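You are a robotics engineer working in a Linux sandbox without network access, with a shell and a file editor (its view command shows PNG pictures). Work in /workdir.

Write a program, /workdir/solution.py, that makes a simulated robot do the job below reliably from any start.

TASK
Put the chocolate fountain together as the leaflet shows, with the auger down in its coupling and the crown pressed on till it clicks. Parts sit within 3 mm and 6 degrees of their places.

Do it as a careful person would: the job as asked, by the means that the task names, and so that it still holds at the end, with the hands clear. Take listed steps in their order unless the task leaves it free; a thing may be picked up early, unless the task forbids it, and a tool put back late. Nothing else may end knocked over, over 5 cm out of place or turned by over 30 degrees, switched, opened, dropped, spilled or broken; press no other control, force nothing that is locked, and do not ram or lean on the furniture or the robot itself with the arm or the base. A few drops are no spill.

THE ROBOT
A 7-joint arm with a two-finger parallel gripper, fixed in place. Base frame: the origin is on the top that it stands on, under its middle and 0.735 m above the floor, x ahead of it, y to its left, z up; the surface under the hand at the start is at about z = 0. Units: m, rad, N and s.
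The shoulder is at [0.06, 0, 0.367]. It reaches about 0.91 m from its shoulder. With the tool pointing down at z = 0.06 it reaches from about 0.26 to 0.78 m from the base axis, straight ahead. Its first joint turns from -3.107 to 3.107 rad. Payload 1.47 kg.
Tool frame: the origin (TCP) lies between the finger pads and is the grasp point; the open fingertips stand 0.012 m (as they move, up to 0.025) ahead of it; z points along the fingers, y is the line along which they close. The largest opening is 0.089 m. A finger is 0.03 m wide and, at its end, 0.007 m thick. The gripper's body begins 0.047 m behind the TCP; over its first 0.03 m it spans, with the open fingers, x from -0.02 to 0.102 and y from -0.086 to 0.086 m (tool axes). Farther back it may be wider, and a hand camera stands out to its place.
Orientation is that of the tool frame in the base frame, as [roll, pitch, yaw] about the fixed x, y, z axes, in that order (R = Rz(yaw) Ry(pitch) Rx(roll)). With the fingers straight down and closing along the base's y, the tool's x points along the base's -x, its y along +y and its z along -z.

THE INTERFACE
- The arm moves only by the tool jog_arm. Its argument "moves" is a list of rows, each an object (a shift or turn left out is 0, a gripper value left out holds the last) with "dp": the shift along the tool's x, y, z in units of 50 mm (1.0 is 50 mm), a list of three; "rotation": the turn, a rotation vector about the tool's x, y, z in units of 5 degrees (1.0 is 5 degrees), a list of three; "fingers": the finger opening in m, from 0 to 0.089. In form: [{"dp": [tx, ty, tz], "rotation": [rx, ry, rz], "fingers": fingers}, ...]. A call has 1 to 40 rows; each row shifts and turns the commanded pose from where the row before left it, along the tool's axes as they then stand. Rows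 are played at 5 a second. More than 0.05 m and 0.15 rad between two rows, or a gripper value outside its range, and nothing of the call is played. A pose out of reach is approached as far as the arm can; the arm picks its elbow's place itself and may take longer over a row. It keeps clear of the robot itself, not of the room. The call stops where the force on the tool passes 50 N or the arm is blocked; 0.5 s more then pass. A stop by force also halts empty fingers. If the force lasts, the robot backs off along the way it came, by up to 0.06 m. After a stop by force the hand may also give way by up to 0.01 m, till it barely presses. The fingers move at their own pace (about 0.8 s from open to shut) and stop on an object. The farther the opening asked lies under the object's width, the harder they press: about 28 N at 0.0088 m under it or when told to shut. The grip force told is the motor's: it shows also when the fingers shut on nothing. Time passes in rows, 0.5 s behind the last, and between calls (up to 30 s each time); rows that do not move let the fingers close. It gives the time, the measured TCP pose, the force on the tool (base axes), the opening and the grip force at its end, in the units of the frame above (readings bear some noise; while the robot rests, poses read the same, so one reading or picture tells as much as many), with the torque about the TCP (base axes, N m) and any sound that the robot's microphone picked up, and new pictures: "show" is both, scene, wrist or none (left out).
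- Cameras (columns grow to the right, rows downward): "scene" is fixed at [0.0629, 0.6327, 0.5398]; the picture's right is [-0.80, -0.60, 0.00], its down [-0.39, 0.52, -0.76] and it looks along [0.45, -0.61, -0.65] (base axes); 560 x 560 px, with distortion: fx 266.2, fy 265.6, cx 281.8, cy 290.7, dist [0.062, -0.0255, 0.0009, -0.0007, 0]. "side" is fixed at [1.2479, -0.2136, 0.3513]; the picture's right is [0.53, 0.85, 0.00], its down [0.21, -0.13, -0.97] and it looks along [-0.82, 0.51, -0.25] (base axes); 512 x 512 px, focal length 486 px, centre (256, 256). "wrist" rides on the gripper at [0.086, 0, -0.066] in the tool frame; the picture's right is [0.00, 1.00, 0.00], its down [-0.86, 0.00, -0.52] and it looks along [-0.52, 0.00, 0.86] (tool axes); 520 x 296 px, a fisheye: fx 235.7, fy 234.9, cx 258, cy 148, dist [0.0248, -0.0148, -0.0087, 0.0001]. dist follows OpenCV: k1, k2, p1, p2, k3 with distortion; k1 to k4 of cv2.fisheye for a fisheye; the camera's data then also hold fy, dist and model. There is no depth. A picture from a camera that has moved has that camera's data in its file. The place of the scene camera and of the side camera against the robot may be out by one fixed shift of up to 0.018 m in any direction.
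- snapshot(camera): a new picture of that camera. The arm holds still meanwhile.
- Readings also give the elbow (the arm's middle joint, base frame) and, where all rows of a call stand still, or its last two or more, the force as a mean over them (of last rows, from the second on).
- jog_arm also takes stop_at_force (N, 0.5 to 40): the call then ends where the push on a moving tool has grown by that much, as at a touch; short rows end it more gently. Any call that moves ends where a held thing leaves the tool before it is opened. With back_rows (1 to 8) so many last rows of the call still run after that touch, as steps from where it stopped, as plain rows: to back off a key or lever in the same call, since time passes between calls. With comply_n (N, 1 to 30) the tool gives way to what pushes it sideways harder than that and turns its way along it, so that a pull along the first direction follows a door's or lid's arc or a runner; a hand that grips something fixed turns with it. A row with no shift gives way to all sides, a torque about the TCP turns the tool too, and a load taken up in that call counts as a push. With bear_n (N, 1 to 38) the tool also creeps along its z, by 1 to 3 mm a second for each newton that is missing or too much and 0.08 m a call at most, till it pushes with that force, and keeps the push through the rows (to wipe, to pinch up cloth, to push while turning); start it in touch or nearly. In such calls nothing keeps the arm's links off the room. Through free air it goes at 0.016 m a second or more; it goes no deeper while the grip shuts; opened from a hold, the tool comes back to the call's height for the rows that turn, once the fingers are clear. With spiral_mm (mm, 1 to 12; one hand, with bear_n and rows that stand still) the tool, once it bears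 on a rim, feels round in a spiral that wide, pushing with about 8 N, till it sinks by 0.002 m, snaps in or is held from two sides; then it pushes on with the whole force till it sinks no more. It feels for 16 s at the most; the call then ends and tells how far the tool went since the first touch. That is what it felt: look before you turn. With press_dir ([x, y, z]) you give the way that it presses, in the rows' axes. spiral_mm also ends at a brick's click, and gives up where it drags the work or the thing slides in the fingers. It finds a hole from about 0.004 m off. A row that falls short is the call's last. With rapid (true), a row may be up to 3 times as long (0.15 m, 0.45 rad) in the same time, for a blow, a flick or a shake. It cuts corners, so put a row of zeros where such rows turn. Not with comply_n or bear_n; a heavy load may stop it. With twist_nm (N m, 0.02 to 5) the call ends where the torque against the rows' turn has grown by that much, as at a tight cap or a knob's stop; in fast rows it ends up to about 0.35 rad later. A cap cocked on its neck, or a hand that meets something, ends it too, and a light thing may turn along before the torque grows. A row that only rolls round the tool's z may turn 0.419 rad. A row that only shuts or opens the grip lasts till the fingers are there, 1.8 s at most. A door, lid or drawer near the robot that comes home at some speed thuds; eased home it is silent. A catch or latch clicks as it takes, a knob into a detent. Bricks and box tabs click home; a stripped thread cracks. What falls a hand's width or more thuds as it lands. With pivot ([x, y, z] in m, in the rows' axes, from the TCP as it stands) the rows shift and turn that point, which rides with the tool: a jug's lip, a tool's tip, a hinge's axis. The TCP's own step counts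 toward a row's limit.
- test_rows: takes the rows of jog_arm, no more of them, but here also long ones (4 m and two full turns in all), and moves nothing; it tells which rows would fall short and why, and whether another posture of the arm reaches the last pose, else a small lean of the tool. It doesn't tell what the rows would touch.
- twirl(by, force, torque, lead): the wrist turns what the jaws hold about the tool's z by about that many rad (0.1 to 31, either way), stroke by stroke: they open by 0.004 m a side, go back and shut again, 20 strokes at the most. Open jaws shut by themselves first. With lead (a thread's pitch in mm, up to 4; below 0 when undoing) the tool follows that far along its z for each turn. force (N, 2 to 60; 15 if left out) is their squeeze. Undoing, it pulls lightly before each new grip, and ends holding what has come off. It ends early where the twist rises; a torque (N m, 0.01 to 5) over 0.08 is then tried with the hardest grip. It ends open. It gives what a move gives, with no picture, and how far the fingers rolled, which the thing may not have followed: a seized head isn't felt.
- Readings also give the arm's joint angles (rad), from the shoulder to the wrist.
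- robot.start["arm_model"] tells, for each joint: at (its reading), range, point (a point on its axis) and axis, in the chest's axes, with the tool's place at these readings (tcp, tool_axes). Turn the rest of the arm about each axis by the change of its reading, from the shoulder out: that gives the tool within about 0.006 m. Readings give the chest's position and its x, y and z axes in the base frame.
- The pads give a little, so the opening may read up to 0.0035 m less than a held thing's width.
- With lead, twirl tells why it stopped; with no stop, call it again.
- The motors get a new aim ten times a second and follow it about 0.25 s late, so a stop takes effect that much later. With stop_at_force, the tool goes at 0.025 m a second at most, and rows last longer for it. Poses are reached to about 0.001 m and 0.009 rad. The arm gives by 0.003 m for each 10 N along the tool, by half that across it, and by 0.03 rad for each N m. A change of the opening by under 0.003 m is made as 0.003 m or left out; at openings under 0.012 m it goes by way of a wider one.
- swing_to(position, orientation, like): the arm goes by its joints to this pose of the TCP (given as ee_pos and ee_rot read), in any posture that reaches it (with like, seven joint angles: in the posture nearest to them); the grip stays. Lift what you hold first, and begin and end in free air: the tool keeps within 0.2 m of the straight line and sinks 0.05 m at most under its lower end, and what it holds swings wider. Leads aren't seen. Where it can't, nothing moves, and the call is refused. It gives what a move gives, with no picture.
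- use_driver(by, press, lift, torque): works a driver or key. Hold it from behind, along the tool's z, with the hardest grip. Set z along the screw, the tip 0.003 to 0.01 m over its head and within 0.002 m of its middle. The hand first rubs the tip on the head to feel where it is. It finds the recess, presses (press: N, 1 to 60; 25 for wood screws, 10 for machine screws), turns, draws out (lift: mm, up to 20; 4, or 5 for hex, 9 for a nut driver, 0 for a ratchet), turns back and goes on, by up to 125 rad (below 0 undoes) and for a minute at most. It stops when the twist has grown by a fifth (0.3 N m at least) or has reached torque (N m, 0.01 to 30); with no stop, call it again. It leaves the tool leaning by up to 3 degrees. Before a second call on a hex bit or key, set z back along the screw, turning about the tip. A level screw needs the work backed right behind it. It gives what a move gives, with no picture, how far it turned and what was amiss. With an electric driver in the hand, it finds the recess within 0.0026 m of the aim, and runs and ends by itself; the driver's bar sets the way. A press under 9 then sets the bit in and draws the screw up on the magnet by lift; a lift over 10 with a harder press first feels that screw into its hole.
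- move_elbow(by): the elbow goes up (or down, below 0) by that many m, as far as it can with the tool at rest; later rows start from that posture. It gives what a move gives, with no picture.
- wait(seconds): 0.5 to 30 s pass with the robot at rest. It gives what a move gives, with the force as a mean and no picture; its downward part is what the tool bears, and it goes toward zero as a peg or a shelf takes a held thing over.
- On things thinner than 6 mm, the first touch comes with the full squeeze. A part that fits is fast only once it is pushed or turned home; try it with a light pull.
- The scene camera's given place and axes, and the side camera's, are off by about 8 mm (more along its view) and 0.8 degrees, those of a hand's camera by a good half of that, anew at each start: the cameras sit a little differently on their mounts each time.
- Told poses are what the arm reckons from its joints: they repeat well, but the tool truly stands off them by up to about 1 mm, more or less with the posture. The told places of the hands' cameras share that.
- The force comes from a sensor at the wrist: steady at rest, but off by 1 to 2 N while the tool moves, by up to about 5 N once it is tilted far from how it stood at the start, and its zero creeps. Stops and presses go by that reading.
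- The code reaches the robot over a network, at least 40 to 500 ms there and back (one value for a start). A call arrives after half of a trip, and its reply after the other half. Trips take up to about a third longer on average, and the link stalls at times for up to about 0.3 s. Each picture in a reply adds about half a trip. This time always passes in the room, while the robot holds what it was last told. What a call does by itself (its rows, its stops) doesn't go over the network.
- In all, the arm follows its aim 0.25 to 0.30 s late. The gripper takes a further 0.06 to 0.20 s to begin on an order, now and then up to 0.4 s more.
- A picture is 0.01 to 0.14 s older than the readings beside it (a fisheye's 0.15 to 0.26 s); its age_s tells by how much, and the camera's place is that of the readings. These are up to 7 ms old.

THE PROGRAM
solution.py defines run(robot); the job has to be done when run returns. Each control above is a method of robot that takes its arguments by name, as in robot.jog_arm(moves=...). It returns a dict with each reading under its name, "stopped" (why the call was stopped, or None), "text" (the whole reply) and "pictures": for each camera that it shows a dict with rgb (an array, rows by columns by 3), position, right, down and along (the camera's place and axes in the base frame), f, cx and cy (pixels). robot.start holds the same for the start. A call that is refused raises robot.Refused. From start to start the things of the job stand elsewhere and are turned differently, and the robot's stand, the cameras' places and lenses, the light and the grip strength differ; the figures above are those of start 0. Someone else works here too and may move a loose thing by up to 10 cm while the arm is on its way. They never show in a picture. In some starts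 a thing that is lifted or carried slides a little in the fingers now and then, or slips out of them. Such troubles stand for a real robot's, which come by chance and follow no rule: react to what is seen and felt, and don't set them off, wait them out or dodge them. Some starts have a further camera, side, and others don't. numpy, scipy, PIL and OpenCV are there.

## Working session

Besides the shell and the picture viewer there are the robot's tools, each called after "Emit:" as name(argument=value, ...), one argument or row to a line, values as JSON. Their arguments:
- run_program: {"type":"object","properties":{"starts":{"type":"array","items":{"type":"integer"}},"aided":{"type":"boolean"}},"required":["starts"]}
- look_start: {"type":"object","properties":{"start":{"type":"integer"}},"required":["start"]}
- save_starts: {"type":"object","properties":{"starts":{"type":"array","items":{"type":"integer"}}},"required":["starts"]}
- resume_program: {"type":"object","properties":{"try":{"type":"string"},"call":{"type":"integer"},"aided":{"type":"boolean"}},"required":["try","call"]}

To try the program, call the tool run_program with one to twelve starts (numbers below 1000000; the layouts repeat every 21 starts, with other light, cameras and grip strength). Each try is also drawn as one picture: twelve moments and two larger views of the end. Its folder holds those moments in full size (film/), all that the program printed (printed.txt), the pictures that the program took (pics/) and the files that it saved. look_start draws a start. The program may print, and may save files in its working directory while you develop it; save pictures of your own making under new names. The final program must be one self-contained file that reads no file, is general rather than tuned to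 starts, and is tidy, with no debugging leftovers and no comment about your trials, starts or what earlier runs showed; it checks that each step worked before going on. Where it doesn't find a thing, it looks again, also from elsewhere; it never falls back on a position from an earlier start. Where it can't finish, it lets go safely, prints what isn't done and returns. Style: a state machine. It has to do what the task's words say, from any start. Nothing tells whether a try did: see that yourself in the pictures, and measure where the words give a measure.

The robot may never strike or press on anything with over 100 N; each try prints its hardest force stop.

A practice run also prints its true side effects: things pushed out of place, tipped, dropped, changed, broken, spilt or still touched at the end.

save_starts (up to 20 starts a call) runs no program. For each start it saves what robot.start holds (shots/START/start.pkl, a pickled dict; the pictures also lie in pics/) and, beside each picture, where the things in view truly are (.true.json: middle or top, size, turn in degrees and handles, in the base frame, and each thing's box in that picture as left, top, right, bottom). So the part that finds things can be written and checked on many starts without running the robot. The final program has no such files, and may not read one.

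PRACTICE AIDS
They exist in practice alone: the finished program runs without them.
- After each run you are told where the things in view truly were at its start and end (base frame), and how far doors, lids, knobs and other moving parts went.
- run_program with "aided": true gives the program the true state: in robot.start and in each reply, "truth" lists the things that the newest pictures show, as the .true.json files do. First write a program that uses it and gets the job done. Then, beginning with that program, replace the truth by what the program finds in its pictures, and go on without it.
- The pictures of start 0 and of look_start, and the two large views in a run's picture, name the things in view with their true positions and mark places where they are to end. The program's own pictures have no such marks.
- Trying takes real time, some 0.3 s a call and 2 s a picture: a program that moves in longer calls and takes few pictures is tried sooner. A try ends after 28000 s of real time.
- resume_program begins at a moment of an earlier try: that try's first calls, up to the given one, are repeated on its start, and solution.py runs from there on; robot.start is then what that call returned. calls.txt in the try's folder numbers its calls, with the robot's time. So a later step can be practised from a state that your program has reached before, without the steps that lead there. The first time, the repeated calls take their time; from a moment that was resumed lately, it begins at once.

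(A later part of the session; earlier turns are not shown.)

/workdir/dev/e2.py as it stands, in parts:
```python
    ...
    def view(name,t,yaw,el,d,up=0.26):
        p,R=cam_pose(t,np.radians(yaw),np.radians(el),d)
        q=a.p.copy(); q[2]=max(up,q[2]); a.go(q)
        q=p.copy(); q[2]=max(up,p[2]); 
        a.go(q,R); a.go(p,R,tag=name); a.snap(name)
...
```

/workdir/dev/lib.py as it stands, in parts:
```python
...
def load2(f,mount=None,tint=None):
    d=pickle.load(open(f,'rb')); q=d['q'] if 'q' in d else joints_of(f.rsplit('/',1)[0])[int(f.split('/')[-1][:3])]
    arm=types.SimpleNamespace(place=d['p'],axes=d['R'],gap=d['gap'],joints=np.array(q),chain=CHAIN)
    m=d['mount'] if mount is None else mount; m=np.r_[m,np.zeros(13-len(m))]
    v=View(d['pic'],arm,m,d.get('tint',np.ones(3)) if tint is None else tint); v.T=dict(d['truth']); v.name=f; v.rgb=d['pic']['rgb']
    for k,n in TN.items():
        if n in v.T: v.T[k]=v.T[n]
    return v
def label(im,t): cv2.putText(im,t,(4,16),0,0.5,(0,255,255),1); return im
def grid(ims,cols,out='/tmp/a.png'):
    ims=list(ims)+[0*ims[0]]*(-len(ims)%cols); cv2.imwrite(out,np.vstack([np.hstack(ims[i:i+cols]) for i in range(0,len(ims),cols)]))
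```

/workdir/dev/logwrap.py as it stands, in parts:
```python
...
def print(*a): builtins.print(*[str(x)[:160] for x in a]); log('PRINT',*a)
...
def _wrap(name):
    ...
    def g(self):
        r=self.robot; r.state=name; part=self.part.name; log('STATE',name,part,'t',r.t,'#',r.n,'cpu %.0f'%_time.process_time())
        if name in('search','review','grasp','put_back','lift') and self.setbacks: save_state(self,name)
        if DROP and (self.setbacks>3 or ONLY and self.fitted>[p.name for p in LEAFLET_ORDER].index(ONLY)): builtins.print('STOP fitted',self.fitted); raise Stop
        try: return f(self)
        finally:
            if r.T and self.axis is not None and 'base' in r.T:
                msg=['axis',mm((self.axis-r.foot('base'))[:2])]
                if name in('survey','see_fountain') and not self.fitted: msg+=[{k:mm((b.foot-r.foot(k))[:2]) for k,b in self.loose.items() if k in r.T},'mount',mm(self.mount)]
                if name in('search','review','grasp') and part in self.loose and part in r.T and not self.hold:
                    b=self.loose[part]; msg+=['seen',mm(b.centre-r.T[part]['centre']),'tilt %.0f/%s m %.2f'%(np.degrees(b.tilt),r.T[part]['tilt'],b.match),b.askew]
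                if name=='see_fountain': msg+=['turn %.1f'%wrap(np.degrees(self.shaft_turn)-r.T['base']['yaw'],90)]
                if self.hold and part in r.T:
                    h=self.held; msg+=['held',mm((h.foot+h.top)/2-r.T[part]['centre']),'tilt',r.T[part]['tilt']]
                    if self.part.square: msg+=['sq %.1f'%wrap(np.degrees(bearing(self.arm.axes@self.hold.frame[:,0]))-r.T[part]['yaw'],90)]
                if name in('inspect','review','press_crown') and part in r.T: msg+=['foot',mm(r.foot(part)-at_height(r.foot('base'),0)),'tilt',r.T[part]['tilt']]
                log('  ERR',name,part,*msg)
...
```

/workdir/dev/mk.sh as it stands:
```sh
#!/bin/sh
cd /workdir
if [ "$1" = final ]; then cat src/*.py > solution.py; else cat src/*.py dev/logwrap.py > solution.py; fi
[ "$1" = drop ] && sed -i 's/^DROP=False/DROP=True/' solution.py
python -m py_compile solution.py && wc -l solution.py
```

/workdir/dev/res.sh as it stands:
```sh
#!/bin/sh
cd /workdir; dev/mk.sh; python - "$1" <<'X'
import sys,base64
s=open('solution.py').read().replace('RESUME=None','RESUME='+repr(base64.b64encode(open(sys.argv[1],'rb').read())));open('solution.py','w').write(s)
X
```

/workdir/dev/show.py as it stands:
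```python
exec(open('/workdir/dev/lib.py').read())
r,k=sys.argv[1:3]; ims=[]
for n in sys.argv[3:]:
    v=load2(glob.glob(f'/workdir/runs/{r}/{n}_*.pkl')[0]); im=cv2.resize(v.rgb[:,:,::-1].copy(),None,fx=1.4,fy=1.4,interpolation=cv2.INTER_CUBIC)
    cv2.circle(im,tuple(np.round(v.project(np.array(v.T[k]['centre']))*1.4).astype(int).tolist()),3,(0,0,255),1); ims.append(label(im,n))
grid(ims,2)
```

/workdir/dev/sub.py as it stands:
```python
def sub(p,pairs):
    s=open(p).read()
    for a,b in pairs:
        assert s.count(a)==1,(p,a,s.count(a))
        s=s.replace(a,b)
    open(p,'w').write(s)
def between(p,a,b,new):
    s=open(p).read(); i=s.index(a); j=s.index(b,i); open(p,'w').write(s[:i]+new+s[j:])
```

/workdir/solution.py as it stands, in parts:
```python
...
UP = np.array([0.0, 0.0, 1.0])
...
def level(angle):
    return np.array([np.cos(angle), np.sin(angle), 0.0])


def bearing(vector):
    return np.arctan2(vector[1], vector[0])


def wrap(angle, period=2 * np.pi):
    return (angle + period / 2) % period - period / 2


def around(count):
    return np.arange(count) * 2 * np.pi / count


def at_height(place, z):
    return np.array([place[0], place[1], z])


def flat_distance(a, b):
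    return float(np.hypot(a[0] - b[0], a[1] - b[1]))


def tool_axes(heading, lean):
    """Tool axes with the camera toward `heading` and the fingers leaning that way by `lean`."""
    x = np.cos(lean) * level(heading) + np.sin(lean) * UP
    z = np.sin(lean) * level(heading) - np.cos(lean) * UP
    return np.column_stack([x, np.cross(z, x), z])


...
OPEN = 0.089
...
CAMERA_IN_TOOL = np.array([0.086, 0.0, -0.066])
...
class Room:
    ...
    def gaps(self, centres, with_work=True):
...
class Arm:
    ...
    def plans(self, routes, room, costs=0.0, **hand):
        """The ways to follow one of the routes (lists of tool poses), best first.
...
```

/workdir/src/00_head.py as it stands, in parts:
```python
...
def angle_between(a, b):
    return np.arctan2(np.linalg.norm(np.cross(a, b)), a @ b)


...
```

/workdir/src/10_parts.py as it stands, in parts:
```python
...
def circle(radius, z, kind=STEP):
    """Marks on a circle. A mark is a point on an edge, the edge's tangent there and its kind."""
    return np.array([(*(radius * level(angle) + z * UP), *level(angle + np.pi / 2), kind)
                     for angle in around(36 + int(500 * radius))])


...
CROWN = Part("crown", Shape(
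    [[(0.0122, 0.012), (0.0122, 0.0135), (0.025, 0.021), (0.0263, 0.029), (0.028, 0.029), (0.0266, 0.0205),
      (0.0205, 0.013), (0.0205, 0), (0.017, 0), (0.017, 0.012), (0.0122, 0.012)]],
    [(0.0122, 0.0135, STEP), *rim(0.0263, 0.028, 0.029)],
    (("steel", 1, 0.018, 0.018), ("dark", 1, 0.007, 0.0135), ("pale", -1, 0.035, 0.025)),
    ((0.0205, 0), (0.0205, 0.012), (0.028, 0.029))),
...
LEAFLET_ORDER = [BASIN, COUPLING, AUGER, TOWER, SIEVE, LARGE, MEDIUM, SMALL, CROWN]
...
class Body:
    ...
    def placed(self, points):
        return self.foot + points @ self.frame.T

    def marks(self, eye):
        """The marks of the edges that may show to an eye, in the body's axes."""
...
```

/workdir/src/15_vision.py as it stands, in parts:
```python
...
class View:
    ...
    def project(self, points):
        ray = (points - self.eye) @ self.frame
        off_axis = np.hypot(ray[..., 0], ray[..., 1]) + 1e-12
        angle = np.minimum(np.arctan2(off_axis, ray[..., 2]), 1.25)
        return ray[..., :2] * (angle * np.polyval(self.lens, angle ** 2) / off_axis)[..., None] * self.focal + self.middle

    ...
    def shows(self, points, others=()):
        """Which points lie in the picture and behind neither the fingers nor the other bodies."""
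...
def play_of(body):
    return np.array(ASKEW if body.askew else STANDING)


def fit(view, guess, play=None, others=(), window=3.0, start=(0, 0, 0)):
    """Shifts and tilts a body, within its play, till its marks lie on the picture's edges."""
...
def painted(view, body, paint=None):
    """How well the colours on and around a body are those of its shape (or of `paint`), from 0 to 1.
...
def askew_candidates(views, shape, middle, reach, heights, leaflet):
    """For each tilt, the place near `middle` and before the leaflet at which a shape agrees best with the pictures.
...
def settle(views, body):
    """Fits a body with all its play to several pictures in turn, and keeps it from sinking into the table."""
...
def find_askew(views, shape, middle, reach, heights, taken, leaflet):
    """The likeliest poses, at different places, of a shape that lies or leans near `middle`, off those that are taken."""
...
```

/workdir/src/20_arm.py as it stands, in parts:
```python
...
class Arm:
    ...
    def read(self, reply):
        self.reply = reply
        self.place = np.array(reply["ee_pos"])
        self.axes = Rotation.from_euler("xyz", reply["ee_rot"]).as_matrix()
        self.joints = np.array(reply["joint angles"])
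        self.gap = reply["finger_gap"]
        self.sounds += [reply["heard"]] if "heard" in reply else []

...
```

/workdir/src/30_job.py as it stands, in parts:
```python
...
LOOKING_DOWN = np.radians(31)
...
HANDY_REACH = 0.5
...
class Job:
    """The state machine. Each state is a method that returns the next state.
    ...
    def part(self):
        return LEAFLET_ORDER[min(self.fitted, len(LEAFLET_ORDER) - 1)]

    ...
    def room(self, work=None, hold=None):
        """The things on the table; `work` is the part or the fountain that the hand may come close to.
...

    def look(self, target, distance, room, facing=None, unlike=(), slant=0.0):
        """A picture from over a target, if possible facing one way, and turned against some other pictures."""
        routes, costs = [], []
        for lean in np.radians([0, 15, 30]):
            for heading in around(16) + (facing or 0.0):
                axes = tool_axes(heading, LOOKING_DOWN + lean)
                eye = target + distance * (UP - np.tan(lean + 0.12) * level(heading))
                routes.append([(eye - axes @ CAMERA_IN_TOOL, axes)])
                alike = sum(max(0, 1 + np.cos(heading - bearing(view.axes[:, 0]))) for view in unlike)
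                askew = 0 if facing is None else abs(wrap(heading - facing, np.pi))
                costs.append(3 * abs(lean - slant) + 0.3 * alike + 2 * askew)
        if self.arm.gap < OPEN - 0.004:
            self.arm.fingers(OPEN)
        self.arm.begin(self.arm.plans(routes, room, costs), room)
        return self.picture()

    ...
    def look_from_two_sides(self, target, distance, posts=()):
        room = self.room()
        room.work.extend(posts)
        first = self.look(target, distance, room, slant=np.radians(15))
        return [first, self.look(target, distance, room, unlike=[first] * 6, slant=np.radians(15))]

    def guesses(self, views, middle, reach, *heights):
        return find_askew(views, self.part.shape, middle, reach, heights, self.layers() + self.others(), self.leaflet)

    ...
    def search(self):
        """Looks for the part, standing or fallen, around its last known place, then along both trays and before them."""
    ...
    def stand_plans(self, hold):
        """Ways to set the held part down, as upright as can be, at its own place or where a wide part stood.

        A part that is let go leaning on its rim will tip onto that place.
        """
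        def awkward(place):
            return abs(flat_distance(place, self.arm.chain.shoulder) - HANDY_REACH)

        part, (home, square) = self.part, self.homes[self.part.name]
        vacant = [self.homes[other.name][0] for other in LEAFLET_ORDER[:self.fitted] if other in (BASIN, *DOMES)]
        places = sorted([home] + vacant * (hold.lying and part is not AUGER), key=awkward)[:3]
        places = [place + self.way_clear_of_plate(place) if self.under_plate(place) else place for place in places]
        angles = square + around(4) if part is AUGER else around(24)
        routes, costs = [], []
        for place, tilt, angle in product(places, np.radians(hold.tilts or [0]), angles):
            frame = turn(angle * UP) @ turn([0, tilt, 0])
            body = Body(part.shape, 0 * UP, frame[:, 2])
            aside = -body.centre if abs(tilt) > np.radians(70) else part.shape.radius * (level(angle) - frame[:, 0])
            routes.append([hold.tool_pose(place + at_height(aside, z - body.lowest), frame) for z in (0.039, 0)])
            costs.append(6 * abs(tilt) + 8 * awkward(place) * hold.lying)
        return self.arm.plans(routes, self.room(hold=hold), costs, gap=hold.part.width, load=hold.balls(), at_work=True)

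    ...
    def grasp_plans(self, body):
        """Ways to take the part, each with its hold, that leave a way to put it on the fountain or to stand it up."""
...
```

Emit:
resume_program(
  try="027_start66",
  call=313,
  aided=true,
)

```text
start 66: the program ran to its end; ended at 615 s after 57 calls; force stops 0; side effects: none; picture: runs/029_start66/film.png
truly, at the start (base frame, m): chocolate fountain base middle [0.438, -0.071, 0.05], turned -45.0 degrees; fountain basin middle [0.244, 0.19, 0.023], turned -45.0 degrees; drive coupling middle [0.245, 0.013, 0.017], turned 14.0 degrees; auger middle [0.334, 0.065, 0.071], turned -45.0 degrees; fountain tower middle [0.39, 0.122, 0.084], turned -45.0 degrees; lump sieve middle [0.605, -0.295, 0.017], turned -45.0 degrees; large tier middle [0.631, -0.154, 0.019], turned -45.0 degrees; medium tier middle [0.744, -0.253, 0.019], turned -45.0 degrees; small tier middle [0.525, -0.225, 0.019], turned -45.0 degrees; fountain crown middle [0.675, -0.368, 0.019], turned -45.0 degrees; chocolate fountain leaflet middle [0.647, 0.105, 0.133], turned -46.0 degrees; basin tray middle [0.267, 0.139, 0.008], turned -45.0 degrees; kitchen tap lever middle [0.779, 0.316, 0.247], turned to -0.0 degrees (shut 0.0, open 40.0)
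truly, at the end (base frame, m): chocolate fountain base middle [0.438, -0.071, 0.05], turned -45.0 degrees; fountain basin middle [0.438, -0.071, 0.094], turned -135.0 degrees; auger middle [0.438, -0.071, 0.168], turned -43.0 degrees; fountain tower middle [0.437, -0.07, 0.159], turned -67.0 degrees; lump sieve middle [0.437, -0.07, 0.092], turned 5.0 degrees; large tier middle [0.437, -0.07, 0.127], turned 175.0 degrees; medium tier middle [0.744, -0.253, 0.019], turned -45.0 degrees; small tier middle [0.525, -0.225, 0.019], turned -45.0 degrees; fountain crown middle [0.675, -0.368, 0.019], turned -45.0 degrees; chocolate fountain leaflet middle [0.649, 0.108, 0.133], turned -45.0 degrees; basin tray middle [0.267, 0.139, 0.008], turned -45.0 degrees; tier tray middle [0.648, -0.243, 0.006], turned -45.0 degrees
truly, parts that move: kitchen tap lever turns from 0 (shut) to 40 (open) degrees: -0 at the start, -0 to -0 on the way, -0 at the end
STOP fitted 6
```

```bash
cd /workdir && head -40 runs/029_start66/log.txt | cut -c1-190
```

```text
STATE put_back large tier t 0 # 313 cpu 1
  REFUSED swing_to None -> [-0.7605  0.8597  0.      1.5678  1.3311  1.6666  2.2551] [ 0.6117 -0.1859  0.2317] it found no way there; nothing moved
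  #314 swing ([-0.71, 0.94, 0.02, 1.48, 1.1, 1.46, 0.73], 'dq 0.01') t531.7 p[0.6106, -0.1844, 0.1447] F[-0.2, -1.6, -0.5] g0.006  
  #315 swing ([-0.76, 0.86, -0.0, 1.57, 1.33, 1.67, 2.26], 'dq 0.01') t534.4 p[0.6118, -0.1859, 0.2321] F[0.2, -1.5, -0.6] g0.006  
  #316 swing ([-0.76, 1.11, 0.0, 1.42, 1.32, 1.64, 2.15], 'dq 0.00') t535.5 p[0.6121, -0.1861, 0.1325] F[0.2, -1.6, -0.3] g0.006  
  #318 jog_a  t536.4 p[0.6116, -0.1861, 0.1325] F[0.2, -1.5, -0.4] g0.006  
  #319 jog_a {'stop_at_force': 4} t538.8 p[0.6118, -0.1856, 0.1045] F[0.5, -1.6, 0.1] g0.006 stopped in row 9: the force on the tool changed by as much a 
EVENT moved large tier 320 540.5 [0.64, -0.134, 0.064] [0.634, -0.147, 0.056] 171.0 176.0 41 tcp [0.6116, -0.1859, 0.1043]
  #320 jog_a  t540.5 p[0.6116, -0.1859, 0.1043] F[0.2, -1.8, 0.0] g0.05  
EVENT moved large tier 321 543.7 [0.634, -0.147, 0.056] [0.616, -0.18, 0.019] 176.0 180.0 0 tcp [0.5867, -0.2286, 0.0878]
  #321 jog_a  t543.7 p[0.5867, -0.2286, 0.0878] F[-0.7, -1.2, -0.2] g0.05  
  #322 jog_a  t545.1 p[0.5688, -0.261, 0.1348] F[-0.7, -1.3, -0.3] g0.05  
  ERR put_back large tier axis [-0.9, -0.1]
STATE search large tier t 545.1 # 322 cpu 2
  #323 jog_a  t546.8 p[0.569, -0.261, 0.1349] F[-0.6, -1.4, -0.1] g0.0888  
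  #324 swing ([0.08, 0.51, -0.01, 1.7, -0.62, 1.07, 1.99], 'dq 0.01') t550.3 p[0.6381, -0.0617, 0.2287] F[-0.7, -0.1, -1.1] g0.0888  
  #325 wait {'seconds': 0.5} t551.4 p[0.6381, -0.0615, 0.2287] F[-0.5, -0.1, -1.0] g0.0888  
  #326 snap
  #327 swing ([-0.58, 0.49, 0.02, 1.55, 0.55, 1.25, -1.96], 'dq 0.02') t557.0 p[0.607, -0.2143, 0.2892] F[-0.7, -1.2, -0.3] g0.0888  
  #328 wait {'seconds': 0.5} t558.1 p[0.6069, -0.2144, 0.289] F[-0.7, -1.1, -0.3] g0.0888  
  #329 snap
  #330 swing ([-0.72, 0.92, -0.01, 1.44, 0.81, 1.24, -2.37], 'dq 0.01') t561.1 p[0.5816, -0.2619, 0.1013] F[-0.6, -1.3, -0.3] g0.0888  
  #331 wait {'seconds': 0.5} t562.2 p[0.5814, -0.262, 0.1009] F[-0.5, -1.4, 0.0] g0.0888  
  #332 snap
  #333 swing ([-0.72, 0.73, -0.02, 1.48, 0.77, 1.35, -2.26], 'dq 0.00') t563.8 p[0.5804, -0.2624, 0.1998] F[-0.8, -1.3, -0.1] g0.0888  
  #334 swing ([-0.3, 0.69, -0.02, 1.64, -0.08, 1.2, 0.02], 'dq 0.01') t567.2 p[0.535, -0.1773, 0.1258] F[-0.7, -0.2, -0.9] g0.0888  
  #335 swing ([0.12, 0.65, -0.03, 1.78, -0.94, 1.06, 2.3], 'dq 0.03') t570.6 p[0.6151, -0.0915, 0.1514] F[-0.1, -0.2, -1.5] g0.0888  
  #336 swing ([0.13, 0.76, -0.05, 1.75, -0.97, 1.0, 2.37], 'dq 0.05') t571.5 p[0.6154, -0.092, 0.1016] F[-0.1, 0.1, -1.0] g0.0888  
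  #337 wait {'seconds': 0.5} t572.7 p[0.6147, -0.0921, 0.1014] F[-0.1, 0.1, -1.3] g0.0888  
  #338 snap
  ERR search large tier axis [-0.9, -0.1] seen [-0.4, -0.5, 0.0] tilt 0/0 m 0.00 False
STATE grasp large tier t 572.7 # 338 cpu 9
  #339 jog_a  t579.3 p[0.6147, -0.0921, 0.1013] F[-0.1, 0.1, -1.3] g0.0668  
  #340 swing ([-0.03, 0.82, -0.04, 1.64, -0.91, 1.03, 2.32], 'dq 0.04') t580.3 p[0.617, -0.1748, 0.1] F[0.4, 0.2, -1.5] g0.0668  
  #342 wait {'seconds': 0.5} t581.5 p[0.6164, -0.1756, 0.0999] F[-0.2, 0.2, -1.3] g0.0668  
  #343 snap
  #344 jog_a  t582.7 p[0.6164, -0.1756, 0.0999] F[-0.3, 0.2, -1.2] g0.0668  
  #345 jog_a {'stop_at_force': 7} t585.2 p[0.6163, -0.1763, 0.0549] F[0.0, 0.0, -1.4] g0.0668  
  #346 wait {'seconds': 0.5} t586.3 p[0.6158, -0.1763, 0.0546] F[-0.1, 0.0, -1.2] g0.0668  
  #347 snap
```

```bash
cd /workdir && ls runs/027_start63/*.st | tail -12; grep -nE "^STATE.*crown" runs/027_start63/log.txt | head -12
```

```text
runs/027_start63/state_476_grasp.st
runs/027_start63/state_489_lift.st
runs/027_start63/state_531_search.st
runs/027_start63/state_545_grasp.st
runs/027_start63/state_560_lift.st
runs/027_start63/state_561_put_back.st
runs/027_start63/state_570_search.st
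runs/027_start63/state_584_grasp.st
runs/027_start63/state_586_search.st
runs/027_start63/state_600_grasp.st
runs/027_start63/state_602_search.st
runs/027_start63/state_616_grasp.st
614:STATE grasp crown t 912.5 # 508 cpu 161
629:STATE lift crown t 932.7 # 522 cpu 163
634:STATE carry crown t 936.1 # 525 cpu 163
639:STATE back_off crown t 943.6 # 529 cpu 163
643:STATE search crown t 946.5 # 531 cpu 163
659:STATE grasp crown t 968.6 # 545 cpu 168
675:STATE lift crown t 995.5 # 560 cpu 170
678:STATE put_back crown t 997.6 # 561 cpu 170
689:STATE search crown t 1014.0 # 570 cpu 171
705:STATE grasp crown t 1047.2 # 584 cpu 185
709:STATE back_off crown t 1054.4 # 585 cpu 187
712:STATE search crown t 1055.6 # 586 cpu 187
```

```bash
cd /workdir && dev/res.sh runs/027_start63/state_545_grasp.st; sed -i "s/        if DROP and (self.setbacks>3/        if (self.setbacks>3/" solution.py
```

```text
1865 solution.py
```

Emit:
resume_program(
  try="027_start63",
  call=545,
  aided=true,
)

```text
start 63: the program ran to its end; ended at 1883 s after 344 calls; force stops 0; side effects: none; picture: runs/030_start63/film.png
truly, at the start (base frame, m): chocolate fountain base middle [0.46, 0.26, 0.05], turned 0.0 degrees; fountain basin middle [0.138, 0.307, 0.023], turned 0.0 degrees; drive coupling middle [0.296, 0.179, 0.017], turned -6.0 degrees; auger middle [0.29, 0.282, 0.071], turned 0.0 degrees; fountain tower middle [0.29, 0.362, 0.084], turned 0.0 degrees; lump sieve middle [0.736, 0.219, 0.017], turned 0.0 degrees; large tier middle [0.655, 0.337, 0.019], turned 0.0 degrees; medium tier middle [0.805, 0.347, 0.019], turned 0.0 degrees; small tier middle [0.63, 0.212, 0.019], turned 0.0 degrees; fountain crown middle [0.838, 0.217, 0.019], turned 0.0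 degrees; chocolate fountain leaflet middle [0.46, 0.542, 0.133], turned -4.0 degrees; basin tray middle [0.19, 0.287, 0.008], turned 0.0 degrees; kitchen tap lever middle [0.428, 0.775, 0.247], turned to -0.0 degrees (shut 0.0, open 40.0)
truly, at the end (base frame, m): chocolate fountain base middle [0.492, 0.316, 0.05], turned -13.0 degrees; fountain basin middle [0.493, 0.316, 0.094], turned -90.0 degrees; drive coupling middle [0.493, 0.316, 0.1], turned -103.0 degrees; auger middle [0.493, 0.317, 0.168], turned -14.0 degrees; fountain tower middle [0.492, 0.315, 0.159], turned -26.0 degrees; lump sieve middle [0.493, 0.315, 0.092], turned 55.0 degrees; large tier middle [0.493, 0.315, 0.127], turned 64.0 degrees; medium tier middle [0.492, 0.316, 0.164], turned 136.0 degrees; small tier middle [0.492, 0.315, 0.2], turned -1.0 degrees; fountain crown middle [0.422, 0.418, 0.025], turned 78.0 degrees; basin tray middle [0.19, 0.287, 0.008], turned 0.0 degrees
truly, parts that move: kitchen tap lever turns from 0 (shut) to 40 (open) degrees: -0 at the start, -0 to -0 on the way, -0 at the end; kitchen tap spout turns from 0 (shut) to 60 (open) degrees: 0 at the start, 0 to 0 on the way, 0 at the end
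search, crown: it is not to be seen
search, crown: it is not to be seen
search, crown: it is not to be seen
STOP fitted 8
```

```bash
cd /workdir && grep -E "^(EVENT|PRINT|  REFUSED|  ERR)" runs/030_start63/log.txt | cut -c1-150
```

```text
  ERR grasp crown axis [0.4, -0.8] held [-0.0, -0.8, 2.9] tilt 180
  ERR lift crown axis [0.4, -0.8] held [-0.4, -0.4, 3.5] tilt 180
EVENT moved crown 569 1009.9 [0.428, 0.408, 0.034] [0.42, 0.411, 0.024] 78.0 78.0 71 tcp [0.3965, 0.4161, 0.04]
EVENT moved crown 570 1011.3 [0.42, 0.411, 0.024] [0.422, 0.418, 0.025] 78.0 78.0 71 tcp [0.359, 0.4258, 0.0873]
  ERR put_back crown axis [0.4, -0.8]
  ERR search crown axis [0.4, -0.8]
PRINT search, crown: it is not to be seen
  ERR back_off crown axis [0.4, -0.8]
  ERR review crown axis [0.3, -0.6] foot [-70.0, 102.0, -9.0] tilt 71
  ERR search crown axis [0.3, -0.6]
PRINT search, crown: it is not to be seen
  ERR back_off crown axis [0.3, -0.6]
  ERR review crown axis [-0.0, -0.3] foot [-70.0, 102.0, -9.0] tilt 71
  ERR search crown axis [-0.0, -0.3]
PRINT search, crown: it is not to be seen
```

```bash
cd /workdir && python dev/show.py 030_start63 crown $(ls runs/030_start63/*search_crown.pkl | head -6 | xargs -n1 basename | cut -c1-3); python -c "
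import cv2; im=cv2.imread('/tmp/a.png'); cv2.imwrite('/tmp/a.png',cv2.resize(im,None,fx=0.72,fy=0.72,interpolation=cv2.INTER_AREA))"
```

```text
(no output)
```

View /tmp/a.png

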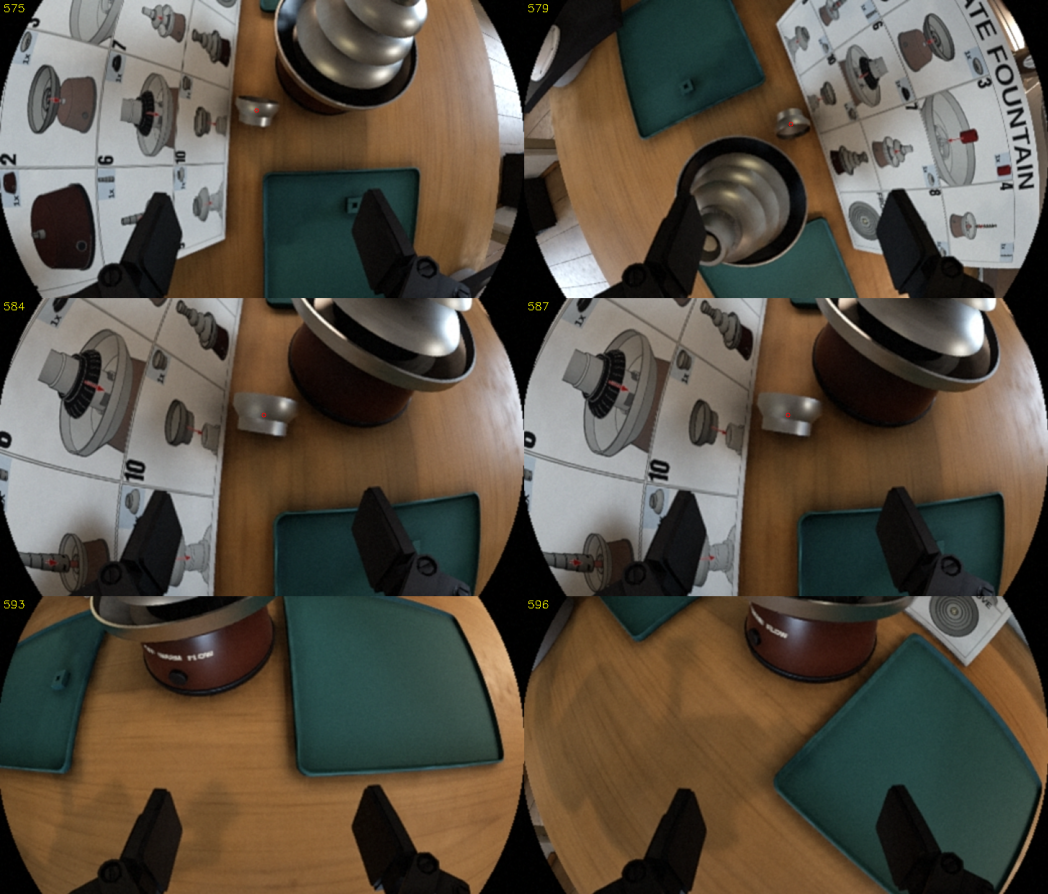

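```bash
cd /workdir && cat > dev/c4.py <<'E'
exec(open('/workdir/dev/lib.py').read())
import io
OBJ=LEAFLET_ORDER+[p.shape for p in LEAFLET_ORDER]+[Body,Hold,Part,Shape,View]
class Un(pickle.Unpickler):
    def persistent_load(s,i): return OBJ[i]
def state(f):
    name,d,aim,load,ch,T,n=Un(open(f,'rb')).load()
    st=pickle.load(open('/workdir/shots/0/start.pkl','rb')); J=Job(types.SimpleNamespace(start=st)); J.__dict__.update(d); J.arm.chain.__dict__.update(ch); J.arm.load=load; J.T=T; return J
E
cat > dev/c5.py <<'E'
exec(open('/workdir/dev/c4.py').read())
J=state(sorted(glob.glob('runs/030_start63/*search.st'))[0])
V={n:load2(glob.glob(f'runs/030_start63/{n}_*.pkl')[0]) for n in (575,579,584,587)}; c=np.array(V[575].T['crown']['centre']); ims=[]
for pair in ((575,579),(584,587),(584,579)):
    g=J.guesses([V[n] for n in pair],c,0.03,0,0.04); print(pair,[(round(b.match,2),(b.centre-c)*1000,np.degrees(b.tilt)) for b in g])
    v=V[pair[0]]; b=g[0]; im=cv2.resize(v.rgb[:,:,::-1].copy(),None,fx=4,fy=4,interpolation=cv2.INTER_CUBIC); pts=b.placed(b.marks(v.eye)[:,:3])
    for p in v.project(pts[v.shows(pts,[b])]): cv2.circle(im,tuple(np.round((p+.5)*4-.5).astype(int).tolist()),1,(0,255,0),-1)
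    x,y=np.round(v.project(c)*4).astype(int); ims.append(im[y-170:y+170,x-170:x+170])
grid(ims,3)
J.loose['crown']=g[0]; print([(round(p.cost,1)) for p,h in J.grasp_plans(g[0])])
E
OMP_NUM_THREADS=1 python dev/c5.py
```

```text
(575, 579) [(np.float64(0.56), array([-0.86,  1.02,  1.97]), np.float64(71.52727889001811))]
(584, 587) [(np.float64(0.43), array([-4.78,  0.89,  1.23]), np.float64(80.73737006258204))]
(584, 579) [(np.float64(0.51), array([-1.2 ,  1.55, -0.88]), np.float64(70.899474697704))]
[]
```

View /tmp/a.png

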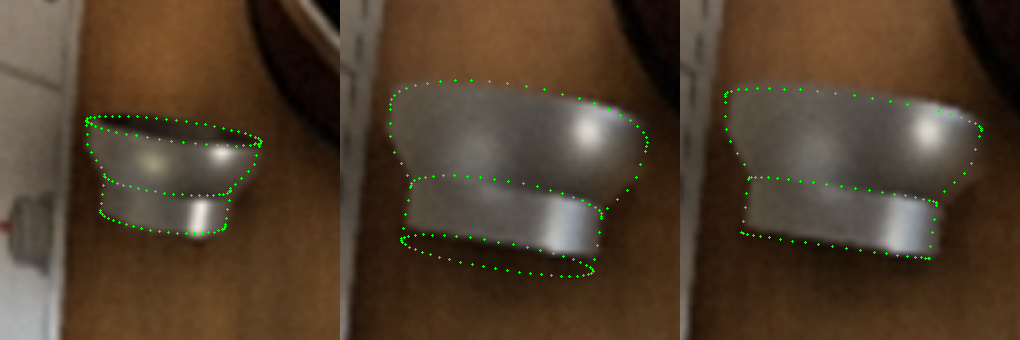

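```bash
cd /workdir && python - <<'E'
exec(open('dev/sub.py').read())
between('src/30_job.py','    def look(self, target','        if self.arm.gap < OPEN','''    def look(self, target, distance, room, facing=None, unlike=(), slant=0.0):
        """A picture from over a target, at one of some distances, if possible facing one way and unlike other pictures."""
        routes, costs = [], []
        for length, lean, heading in product(np.ravel(distance), np.radians([0, 15, 30]), around(16) + (facing or 0.0)):
            axes = tool_axes(heading, LOOKING_DOWN + lean)
            eye = target + length * (UP - np.tan(lean + 0.12) * level(heading))
            routes.append([(eye - axes @ CAMERA_IN_TOOL, axes)])
            alike = sum(1 + np.cos(heading - bearing(view.axes[:, 0])) for view in unlike)
            askew = 0 if facing is None else abs(wrap(heading - facing, np.pi))
            costs.append(3 * abs(lean - slant) + 0.3 * alike + 2 * askew + 16 * length)
''')
sub('src/30_job.py',[('''        first = self.look(target, distance, room, slant=np.radians(15))
        return [first, self.look(target, distance, room, unlike=[first] * 6, slant=np.radians(15))]
''','''        distances = distance, 1.5 * distance
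        first = self.look(target, distances, room, slant=np.radians(15))
        return [first, self.look(target, distances, room, unlike=[first] * 6, slant=np.radians(15))]
'''),('''        def awkward(place):
            return abs(flat_distance(place, self.arm.chain.shoulder) - HANDY_REACH)

        part, (home, square) = self.part, self.homes[self.part.name]
''','''        part, (home, square), room = self.part, self.homes[self.part.name], self.room(hold=hold)

        def awkward(place):
            cramped = max(0, 0.13 - room.gaps(at_height(place, 0.05)))
            return abs(flat_distance(place, self.arm.chain.shoulder) - HANDY_REACH) + 3 * cramped

'''),("plans(routes, self.room(hold=hold), costs,","plans(routes, room, costs,")])
E
dev/res.sh runs/027_start63/state_545_grasp.st; sed -i "s/        if DROP and (self.setbacks>3/        if (self.setbacks>2/" solution.py
```

```text
1867 solution.py
```

Emit:
resume_program(
  try="027_start63",
  call=545,
  aided=true,
)

```text
start 63: the program ran to its end; ended at 1336 s after 142 calls; force stops 0; side effects: none; picture: runs/031_start63/film.png
truly, at the start (base frame, m): chocolate fountain base middle [0.46, 0.26, 0.05], turned 0.0 degrees; fountain basin middle [0.138, 0.307, 0.023], turned 0.0 degrees; drive coupling middle [0.296, 0.179, 0.017], turned -6.0 degrees; auger middle [0.29, 0.282, 0.071], turned 0.0 degrees; fountain tower middle [0.29, 0.362, 0.084], turned 0.0 degrees; lump sieve middle [0.736, 0.219, 0.017], turned 0.0 degrees; large tier middle [0.655, 0.337, 0.019], turned 0.0 degrees; medium tier middle [0.805, 0.347, 0.019], turned 0.0 degrees; small tier middle [0.63, 0.212, 0.019], turned 0.0 degrees; fountain crown middle [0.838, 0.217, 0.019], turned 0.0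 degrees; chocolate fountain leaflet middle [0.46, 0.542, 0.133], turned -4.0 degrees; basin tray middle [0.19, 0.287, 0.008], turned 0.0 degrees; kitchen tap lever middle [0.428, 0.775, 0.247], turned to -0.0 degrees (shut 0.0, open 40.0)
truly, at the end (base frame, m): chocolate fountain base middle [0.492, 0.316, 0.05], turned -13.0 degrees; fountain basin middle [0.493, 0.316, 0.094], turned -90.0 degrees; fountain tower middle [0.492, 0.315, 0.159], turned -26.0 degrees; lump sieve middle [0.493, 0.315, 0.092], turned 55.0 degrees; large tier middle [0.493, 0.315, 0.127], turned 64.0 degrees; medium tier middle [0.492, 0.316, 0.164], turned 136.0 degrees; small tier middle [0.492, 0.315, 0.2], turned -1.0 degrees; fountain crown middle [0.736, 0.22, 0.029], turned 155.0 degrees; basin tray middle [0.19, 0.287, 0.008], turned 0.0 degrees
truly, parts that move: kitchen tap lever turns from 0 (shut) to 40 (open) degrees: -0 at the start, -0 to -0 on the way, -0 at the end; kitchen tap spout turns from 0 (shut) to 60 (open) degrees: 0 at the start, 0 to 0 on the way, 0 at the end
grasp, crown: the arm has no posture for it
search, crown: it is not to be seen
STOP fitted 8
```

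```bash
cd /workdir && grep -E "^(EVENT|PRINT|  REFUSED|  ERR)" runs/031_start63/log.txt | cut -c1-150
```

```text
  ERR grasp crown axis [0.4, -0.8] held [0.5, -0.6, 2.8] tilt 180
  ERR lift crown axis [0.4, -0.8] held [0.2, -0.9, 3.3] tilt 180
  REFUSED swing_to [0.312, 1.29, 0.024, 0.998, 1.827, 0.538, -2.196] -> [0.2031 0.8193 0.     1.5818 1.1276 0.5413 1.3573] [0.7222 0.1935 0.1252] it f
EVENT moved crown 568 1009.4 [0.739, 0.222, 0.029] [0.736, 0.22, 0.029] 153.0 155.0 71 tcp [0.7219, 0.1936, 0.0359]
  ERR put_back crown axis [0.4, -0.8]
  ERR search crown axis [0.4, -0.8] seen [-0.3, -0.4, 0.2] tilt 71/71 m 0.50 True
  ERR grasp crown axis [0.4, -0.8] seen [-0.3, -0.4, 0.2] tilt 71/71 m 0.50 True
PRINT grasp, crown: the arm has no posture for it
  ERR back_off crown axis [0.4, -0.8]
  ERR search crown axis [0.4, -0.8]
PRINT search, crown: it is not to be seen
```

```bash
cd /workdir && cat > dev/c6.py <<'E'
exec(open('/workdir/dev/c4.py').read())
J=state(sorted(glob.glob('runs/031_start63/*search.st'))[0]); ims=[]
for r in ('031_start63','027_start63','025_start67','023_start75'):
    vs=[load2(f) for f in sorted(glob.glob(f'runs/{r}/*search_crown.pkl'))]; n=0
    for a,b_ in zip(vs[::2],vs[1::2]):
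        c=np.array(a.T['crown']['centre'])
        if a.T['crown']['tilt']!=71 or max(np.linalg.norm(v.eye-c) for v in (a,b_))>0.3 or n>1: continue
        n+=1; g=find_askew([a,b_],CROWN.shape,c,0.03,(0,0.04),[],(np.array([9,9,0]),level(0.7))); b=g[0]; print(a.name,round(b.match,2),(b.centre-c)*1000,np.degrees(b.tilt))
        for v in (a,b_):
            f=fit(v,b,play_of(b)/8,window=1.5)
            im=cv2.resize(v.rgb[:,:,::-1].copy(),None,fx=3,fy=3,interpolation=cv2.INTER_CUBIC); pts=f.placed(f.marks(v.eye)[:,:3])
            for p in v.project(pts[v.shows(pts,[f])]): cv2.circle(im,tuple(np.round((p+.5)*3-.5).astype(int).tolist()),1,(0,255,0),-1)
            x,y=np.round(v.project(c)*3).astype(int); im=cv2.copyMakeBorder(im,*[140]*4,0); ims.append(label(im[y:y+280,x:x+280].copy(),'%.2f p%.2f'%(f.match,painted(v,f))))
grid(ims,4)
E
OMP_NUM_THREADS=1 python dev/c6.py
```

```text
runs/031_start63/579_search_crown.pkl 0.3 [ 6.43  2.59 -5.71] 159.7767964093258Traceback (most recent call last):
  File "/workdir/dev/c6.py", line 8, in <module>
    n+=1; g=find_askew([a,b_],CROWN.shape,c,0.03,(0,0.04),[],(np.array([9,9,0]),level(0.7))); b=g[0]; print(a.name,round(b.match,2),(b.centre-c)*1000,np.degrees(b.tilt))
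                                                                                                ~^^^
IndexError: list index out of range
```

View /tmp/a.png

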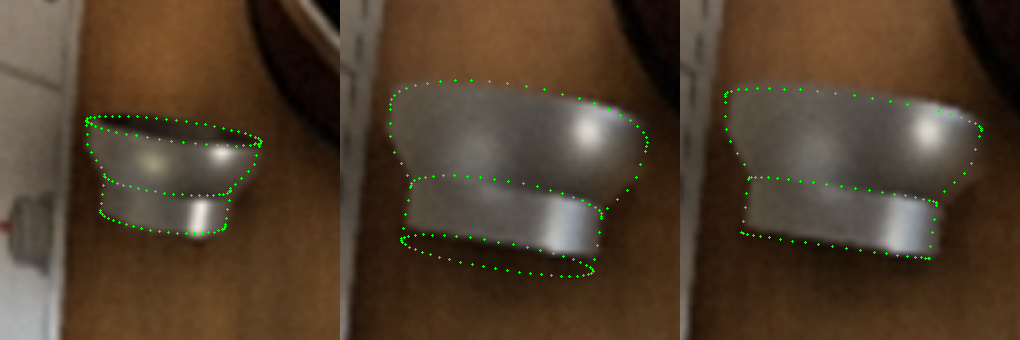

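```bash
cd /workdir && sed -i 's/b=g\[0\]; print/b=g[0] if g else Body(CROWN.shape,c,askew=True); print/' dev/c6.py && OMP_NUM_THREADS=1 python dev/c6.py
```

```text
runs/031_start63/579_search_crown.pkl 0.3 [ 6.43  2.59 -5.71] 159.7767964093258
runs/031_start63/592_search_crown.pkl 0.0 [ 0.   0.  14.5] 0.0
runs/027_start63/580_search_crown.pkl 0.56 [-0.29 -0.49  1.23] 71.34880191235068
runs/027_start63/596_search_crown.pkl 0.57 [-0.44 -0.17  0.38] 70.62525683934459
runs/025_start67/507_search_crown.pkl 0.53 [-0.74 -0.57  1.38] 71.41977054401806
runs/023_start75/344_search_crown.pkl 0.0 [ 0.   0.  14.5] 0.0
runs/023_start75/411_search_crown.pkl 0.0 [ 0.   0.  14.5] 0.0Traceback (most recent call last):
  File "/workdir/dev/c6.py", line 14, in <module>
    grid(ims,4)
    ~~~~^^^^^^^
  File "<string>", line 38, in grid
    return _nx.concatenate(arrs, 1, dtype=dtype, casting=casting)
           ~~~~~~~~~~~~~~~^^^^^^^^^^^^^^^^^^^^^^^^^^^^^^^^^^^^^^^
ValueError: all the input array dimensions except for the concatenation axis must match exactly, but along dimension 0, the array at index 0 has size 280 and the array at index 2 has size 212
```

View /tmp/a.png

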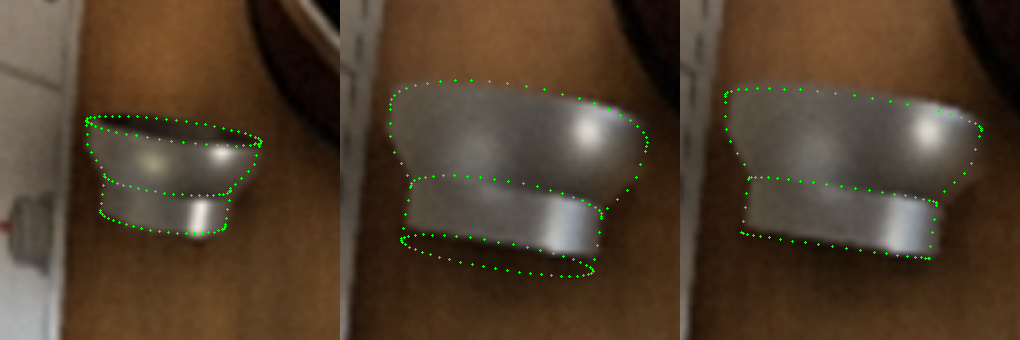

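```bash
cd /workdir && sed -i 's/^grid(ims,2)/grid([cv2.resize(i,None,fx=.5,fy=.5,interpolation=cv2.INTER_AREA) for i in ims],4) if len(ims)>6 else grid(ims,2)/' dev/show.py && python dev/show.py 031_start63 crown $(ls runs/031_start63/*search_crown.pkl | head -20 | xargs -n1 basename | cut -c1-3); grep -E "^STATE" runs/031_start63/log.txt
```

```text
STATE grasp crown t 0 # 545 cpu 0
STATE lift crown t 992.6 # 560 cpu 3
STATE put_back crown t 994.7 # 561 cpu 3
STATE search crown t 1011.3 # 569 cpu 4
STATE grasp crown t 1083.6 # 596 cpu 32
STATE back_off crown t 1090.6 # 597 cpu 33
STATE search crown t 1091.8 # 598 cpu 33
STATE back_off crown t 1335.4 # 686 cpu 126
```

View /tmp/a.png

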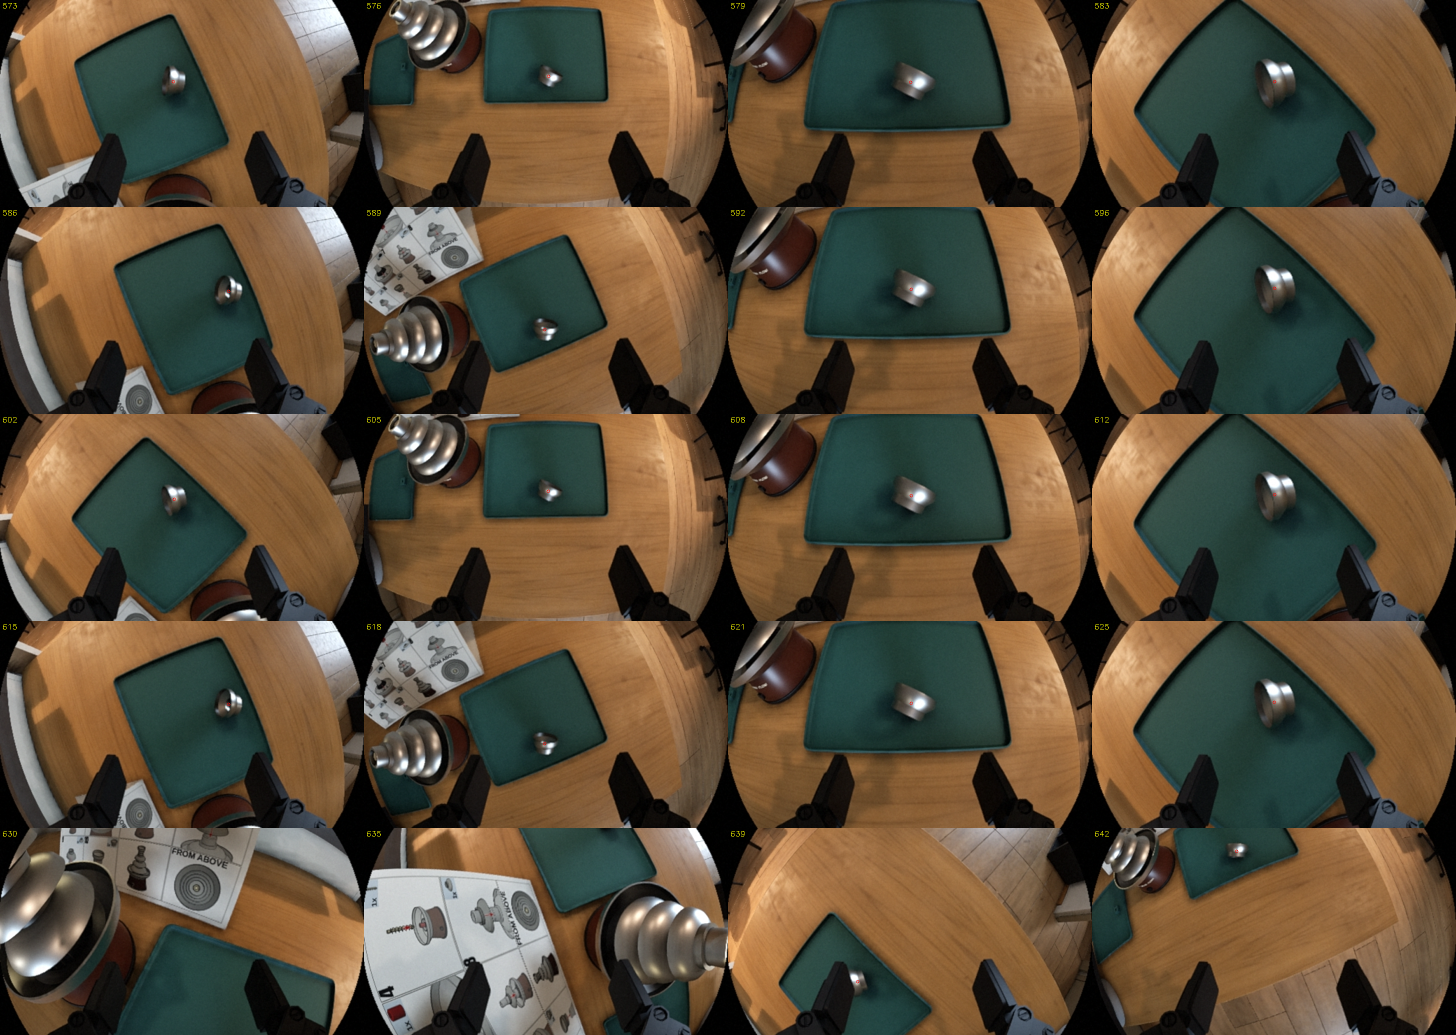

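```bash
cd /workdir && cat > dev/c7.py <<'E'
exec(open('/workdir/dev/c4.py').read())
J=state(sorted(glob.glob('runs/031_start63/*search.st'))[0]); ims=[]
L=lambda n: load2(glob.glob(f'runs/031_start63/{n}_*.pkl')[0])
def pic(v,f,t):
    im=cv2.resize(v.rgb[:,:,::-1].copy(),None,fx=3,fy=3,interpolation=cv2.INTER_CUBIC); pts=f.placed(f.marks(v.eye)[:,:3])
    for p in v.project(pts[v.shows(pts,[f])]): cv2.circle(im,tuple(np.round((p+.5)*3-.5).astype(int).tolist()),1,(0,255,0),-1)
    x,y=np.round(v.project(c)*3).astype(int); im=cv2.copyMakeBorder(im,*[140]*4,0); return label(im[y:y+280,x:x+280].copy(),t)
for far,near in (((573,576),(579,583)),((602,605),(608,612))):
    far=[L(n) for n in far]; near=[L(n) for n in near]; c=np.array(far[0].T['crown']['centre'])
    g=J.guesses(far,c,0.1,0,0.018)[0]; s=settle(near,g)
    for b in (g,s): print('%.2f'%b.match,(b.centre-c)*1000,b.up)
    cs=sorted(askew_candidates(near,CROWN.shape,g.centre,0.03,(0,0.04),J.leaflet),key=lambda b:-b.match)
    print([(k,round(float(b.match),2),np.round((b.centre-c)*1000).tolist()) for k,b in enumerate(cs) if k==0 or angle_between(b.up,s.up)<0.25])
    for v in near: f=fit(v,s,play_of(s)/8,window=1.5); ims.append(pic(v,f,'%.2f p%.2f'%(f.match,painted(v,f))))
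grid(ims,4)
E
OMP_NUM_THREADS=1 python dev/c7.py
```

```text
0.36 [ 6.35 -1.37 -8.21] [ 0.05  0.08 -1.  ]
0.27 [  5.19   0.8  -12.91] [ 0.06  0.   -1.  ]
[(0, 0.24, [3.0, -1.0, 11.0]), (3, 0.23, [3.0, -1.0, 7.0]), (4, 0.23, [3.0, -1.0, 13.0]), (8, 0.22, [3.0, -1.0, 11.0]), (14, 0.21, [6.0, -4.0, 13.0])]
0.54 [-0.54  0.52 -0.4 ] [0.46 0.83 0.33]
0.52 [-0.66 -0.67 -0.16] [0.44 0.84 0.32]
[(0, 0.27, [5.0, -2.0, 1.0]), (37, 0.19, [-1.0, 1.0, 1.0]), (47, 0.19, [-1.0, -2.0, 2.0]), (76, 0.17, [-1.0, -2.0, -4.0]), (81, 0.17, [-1.0, 1.0, 2.0]), (159, 0.13, [2.0, -2.0, -5.0])]
```

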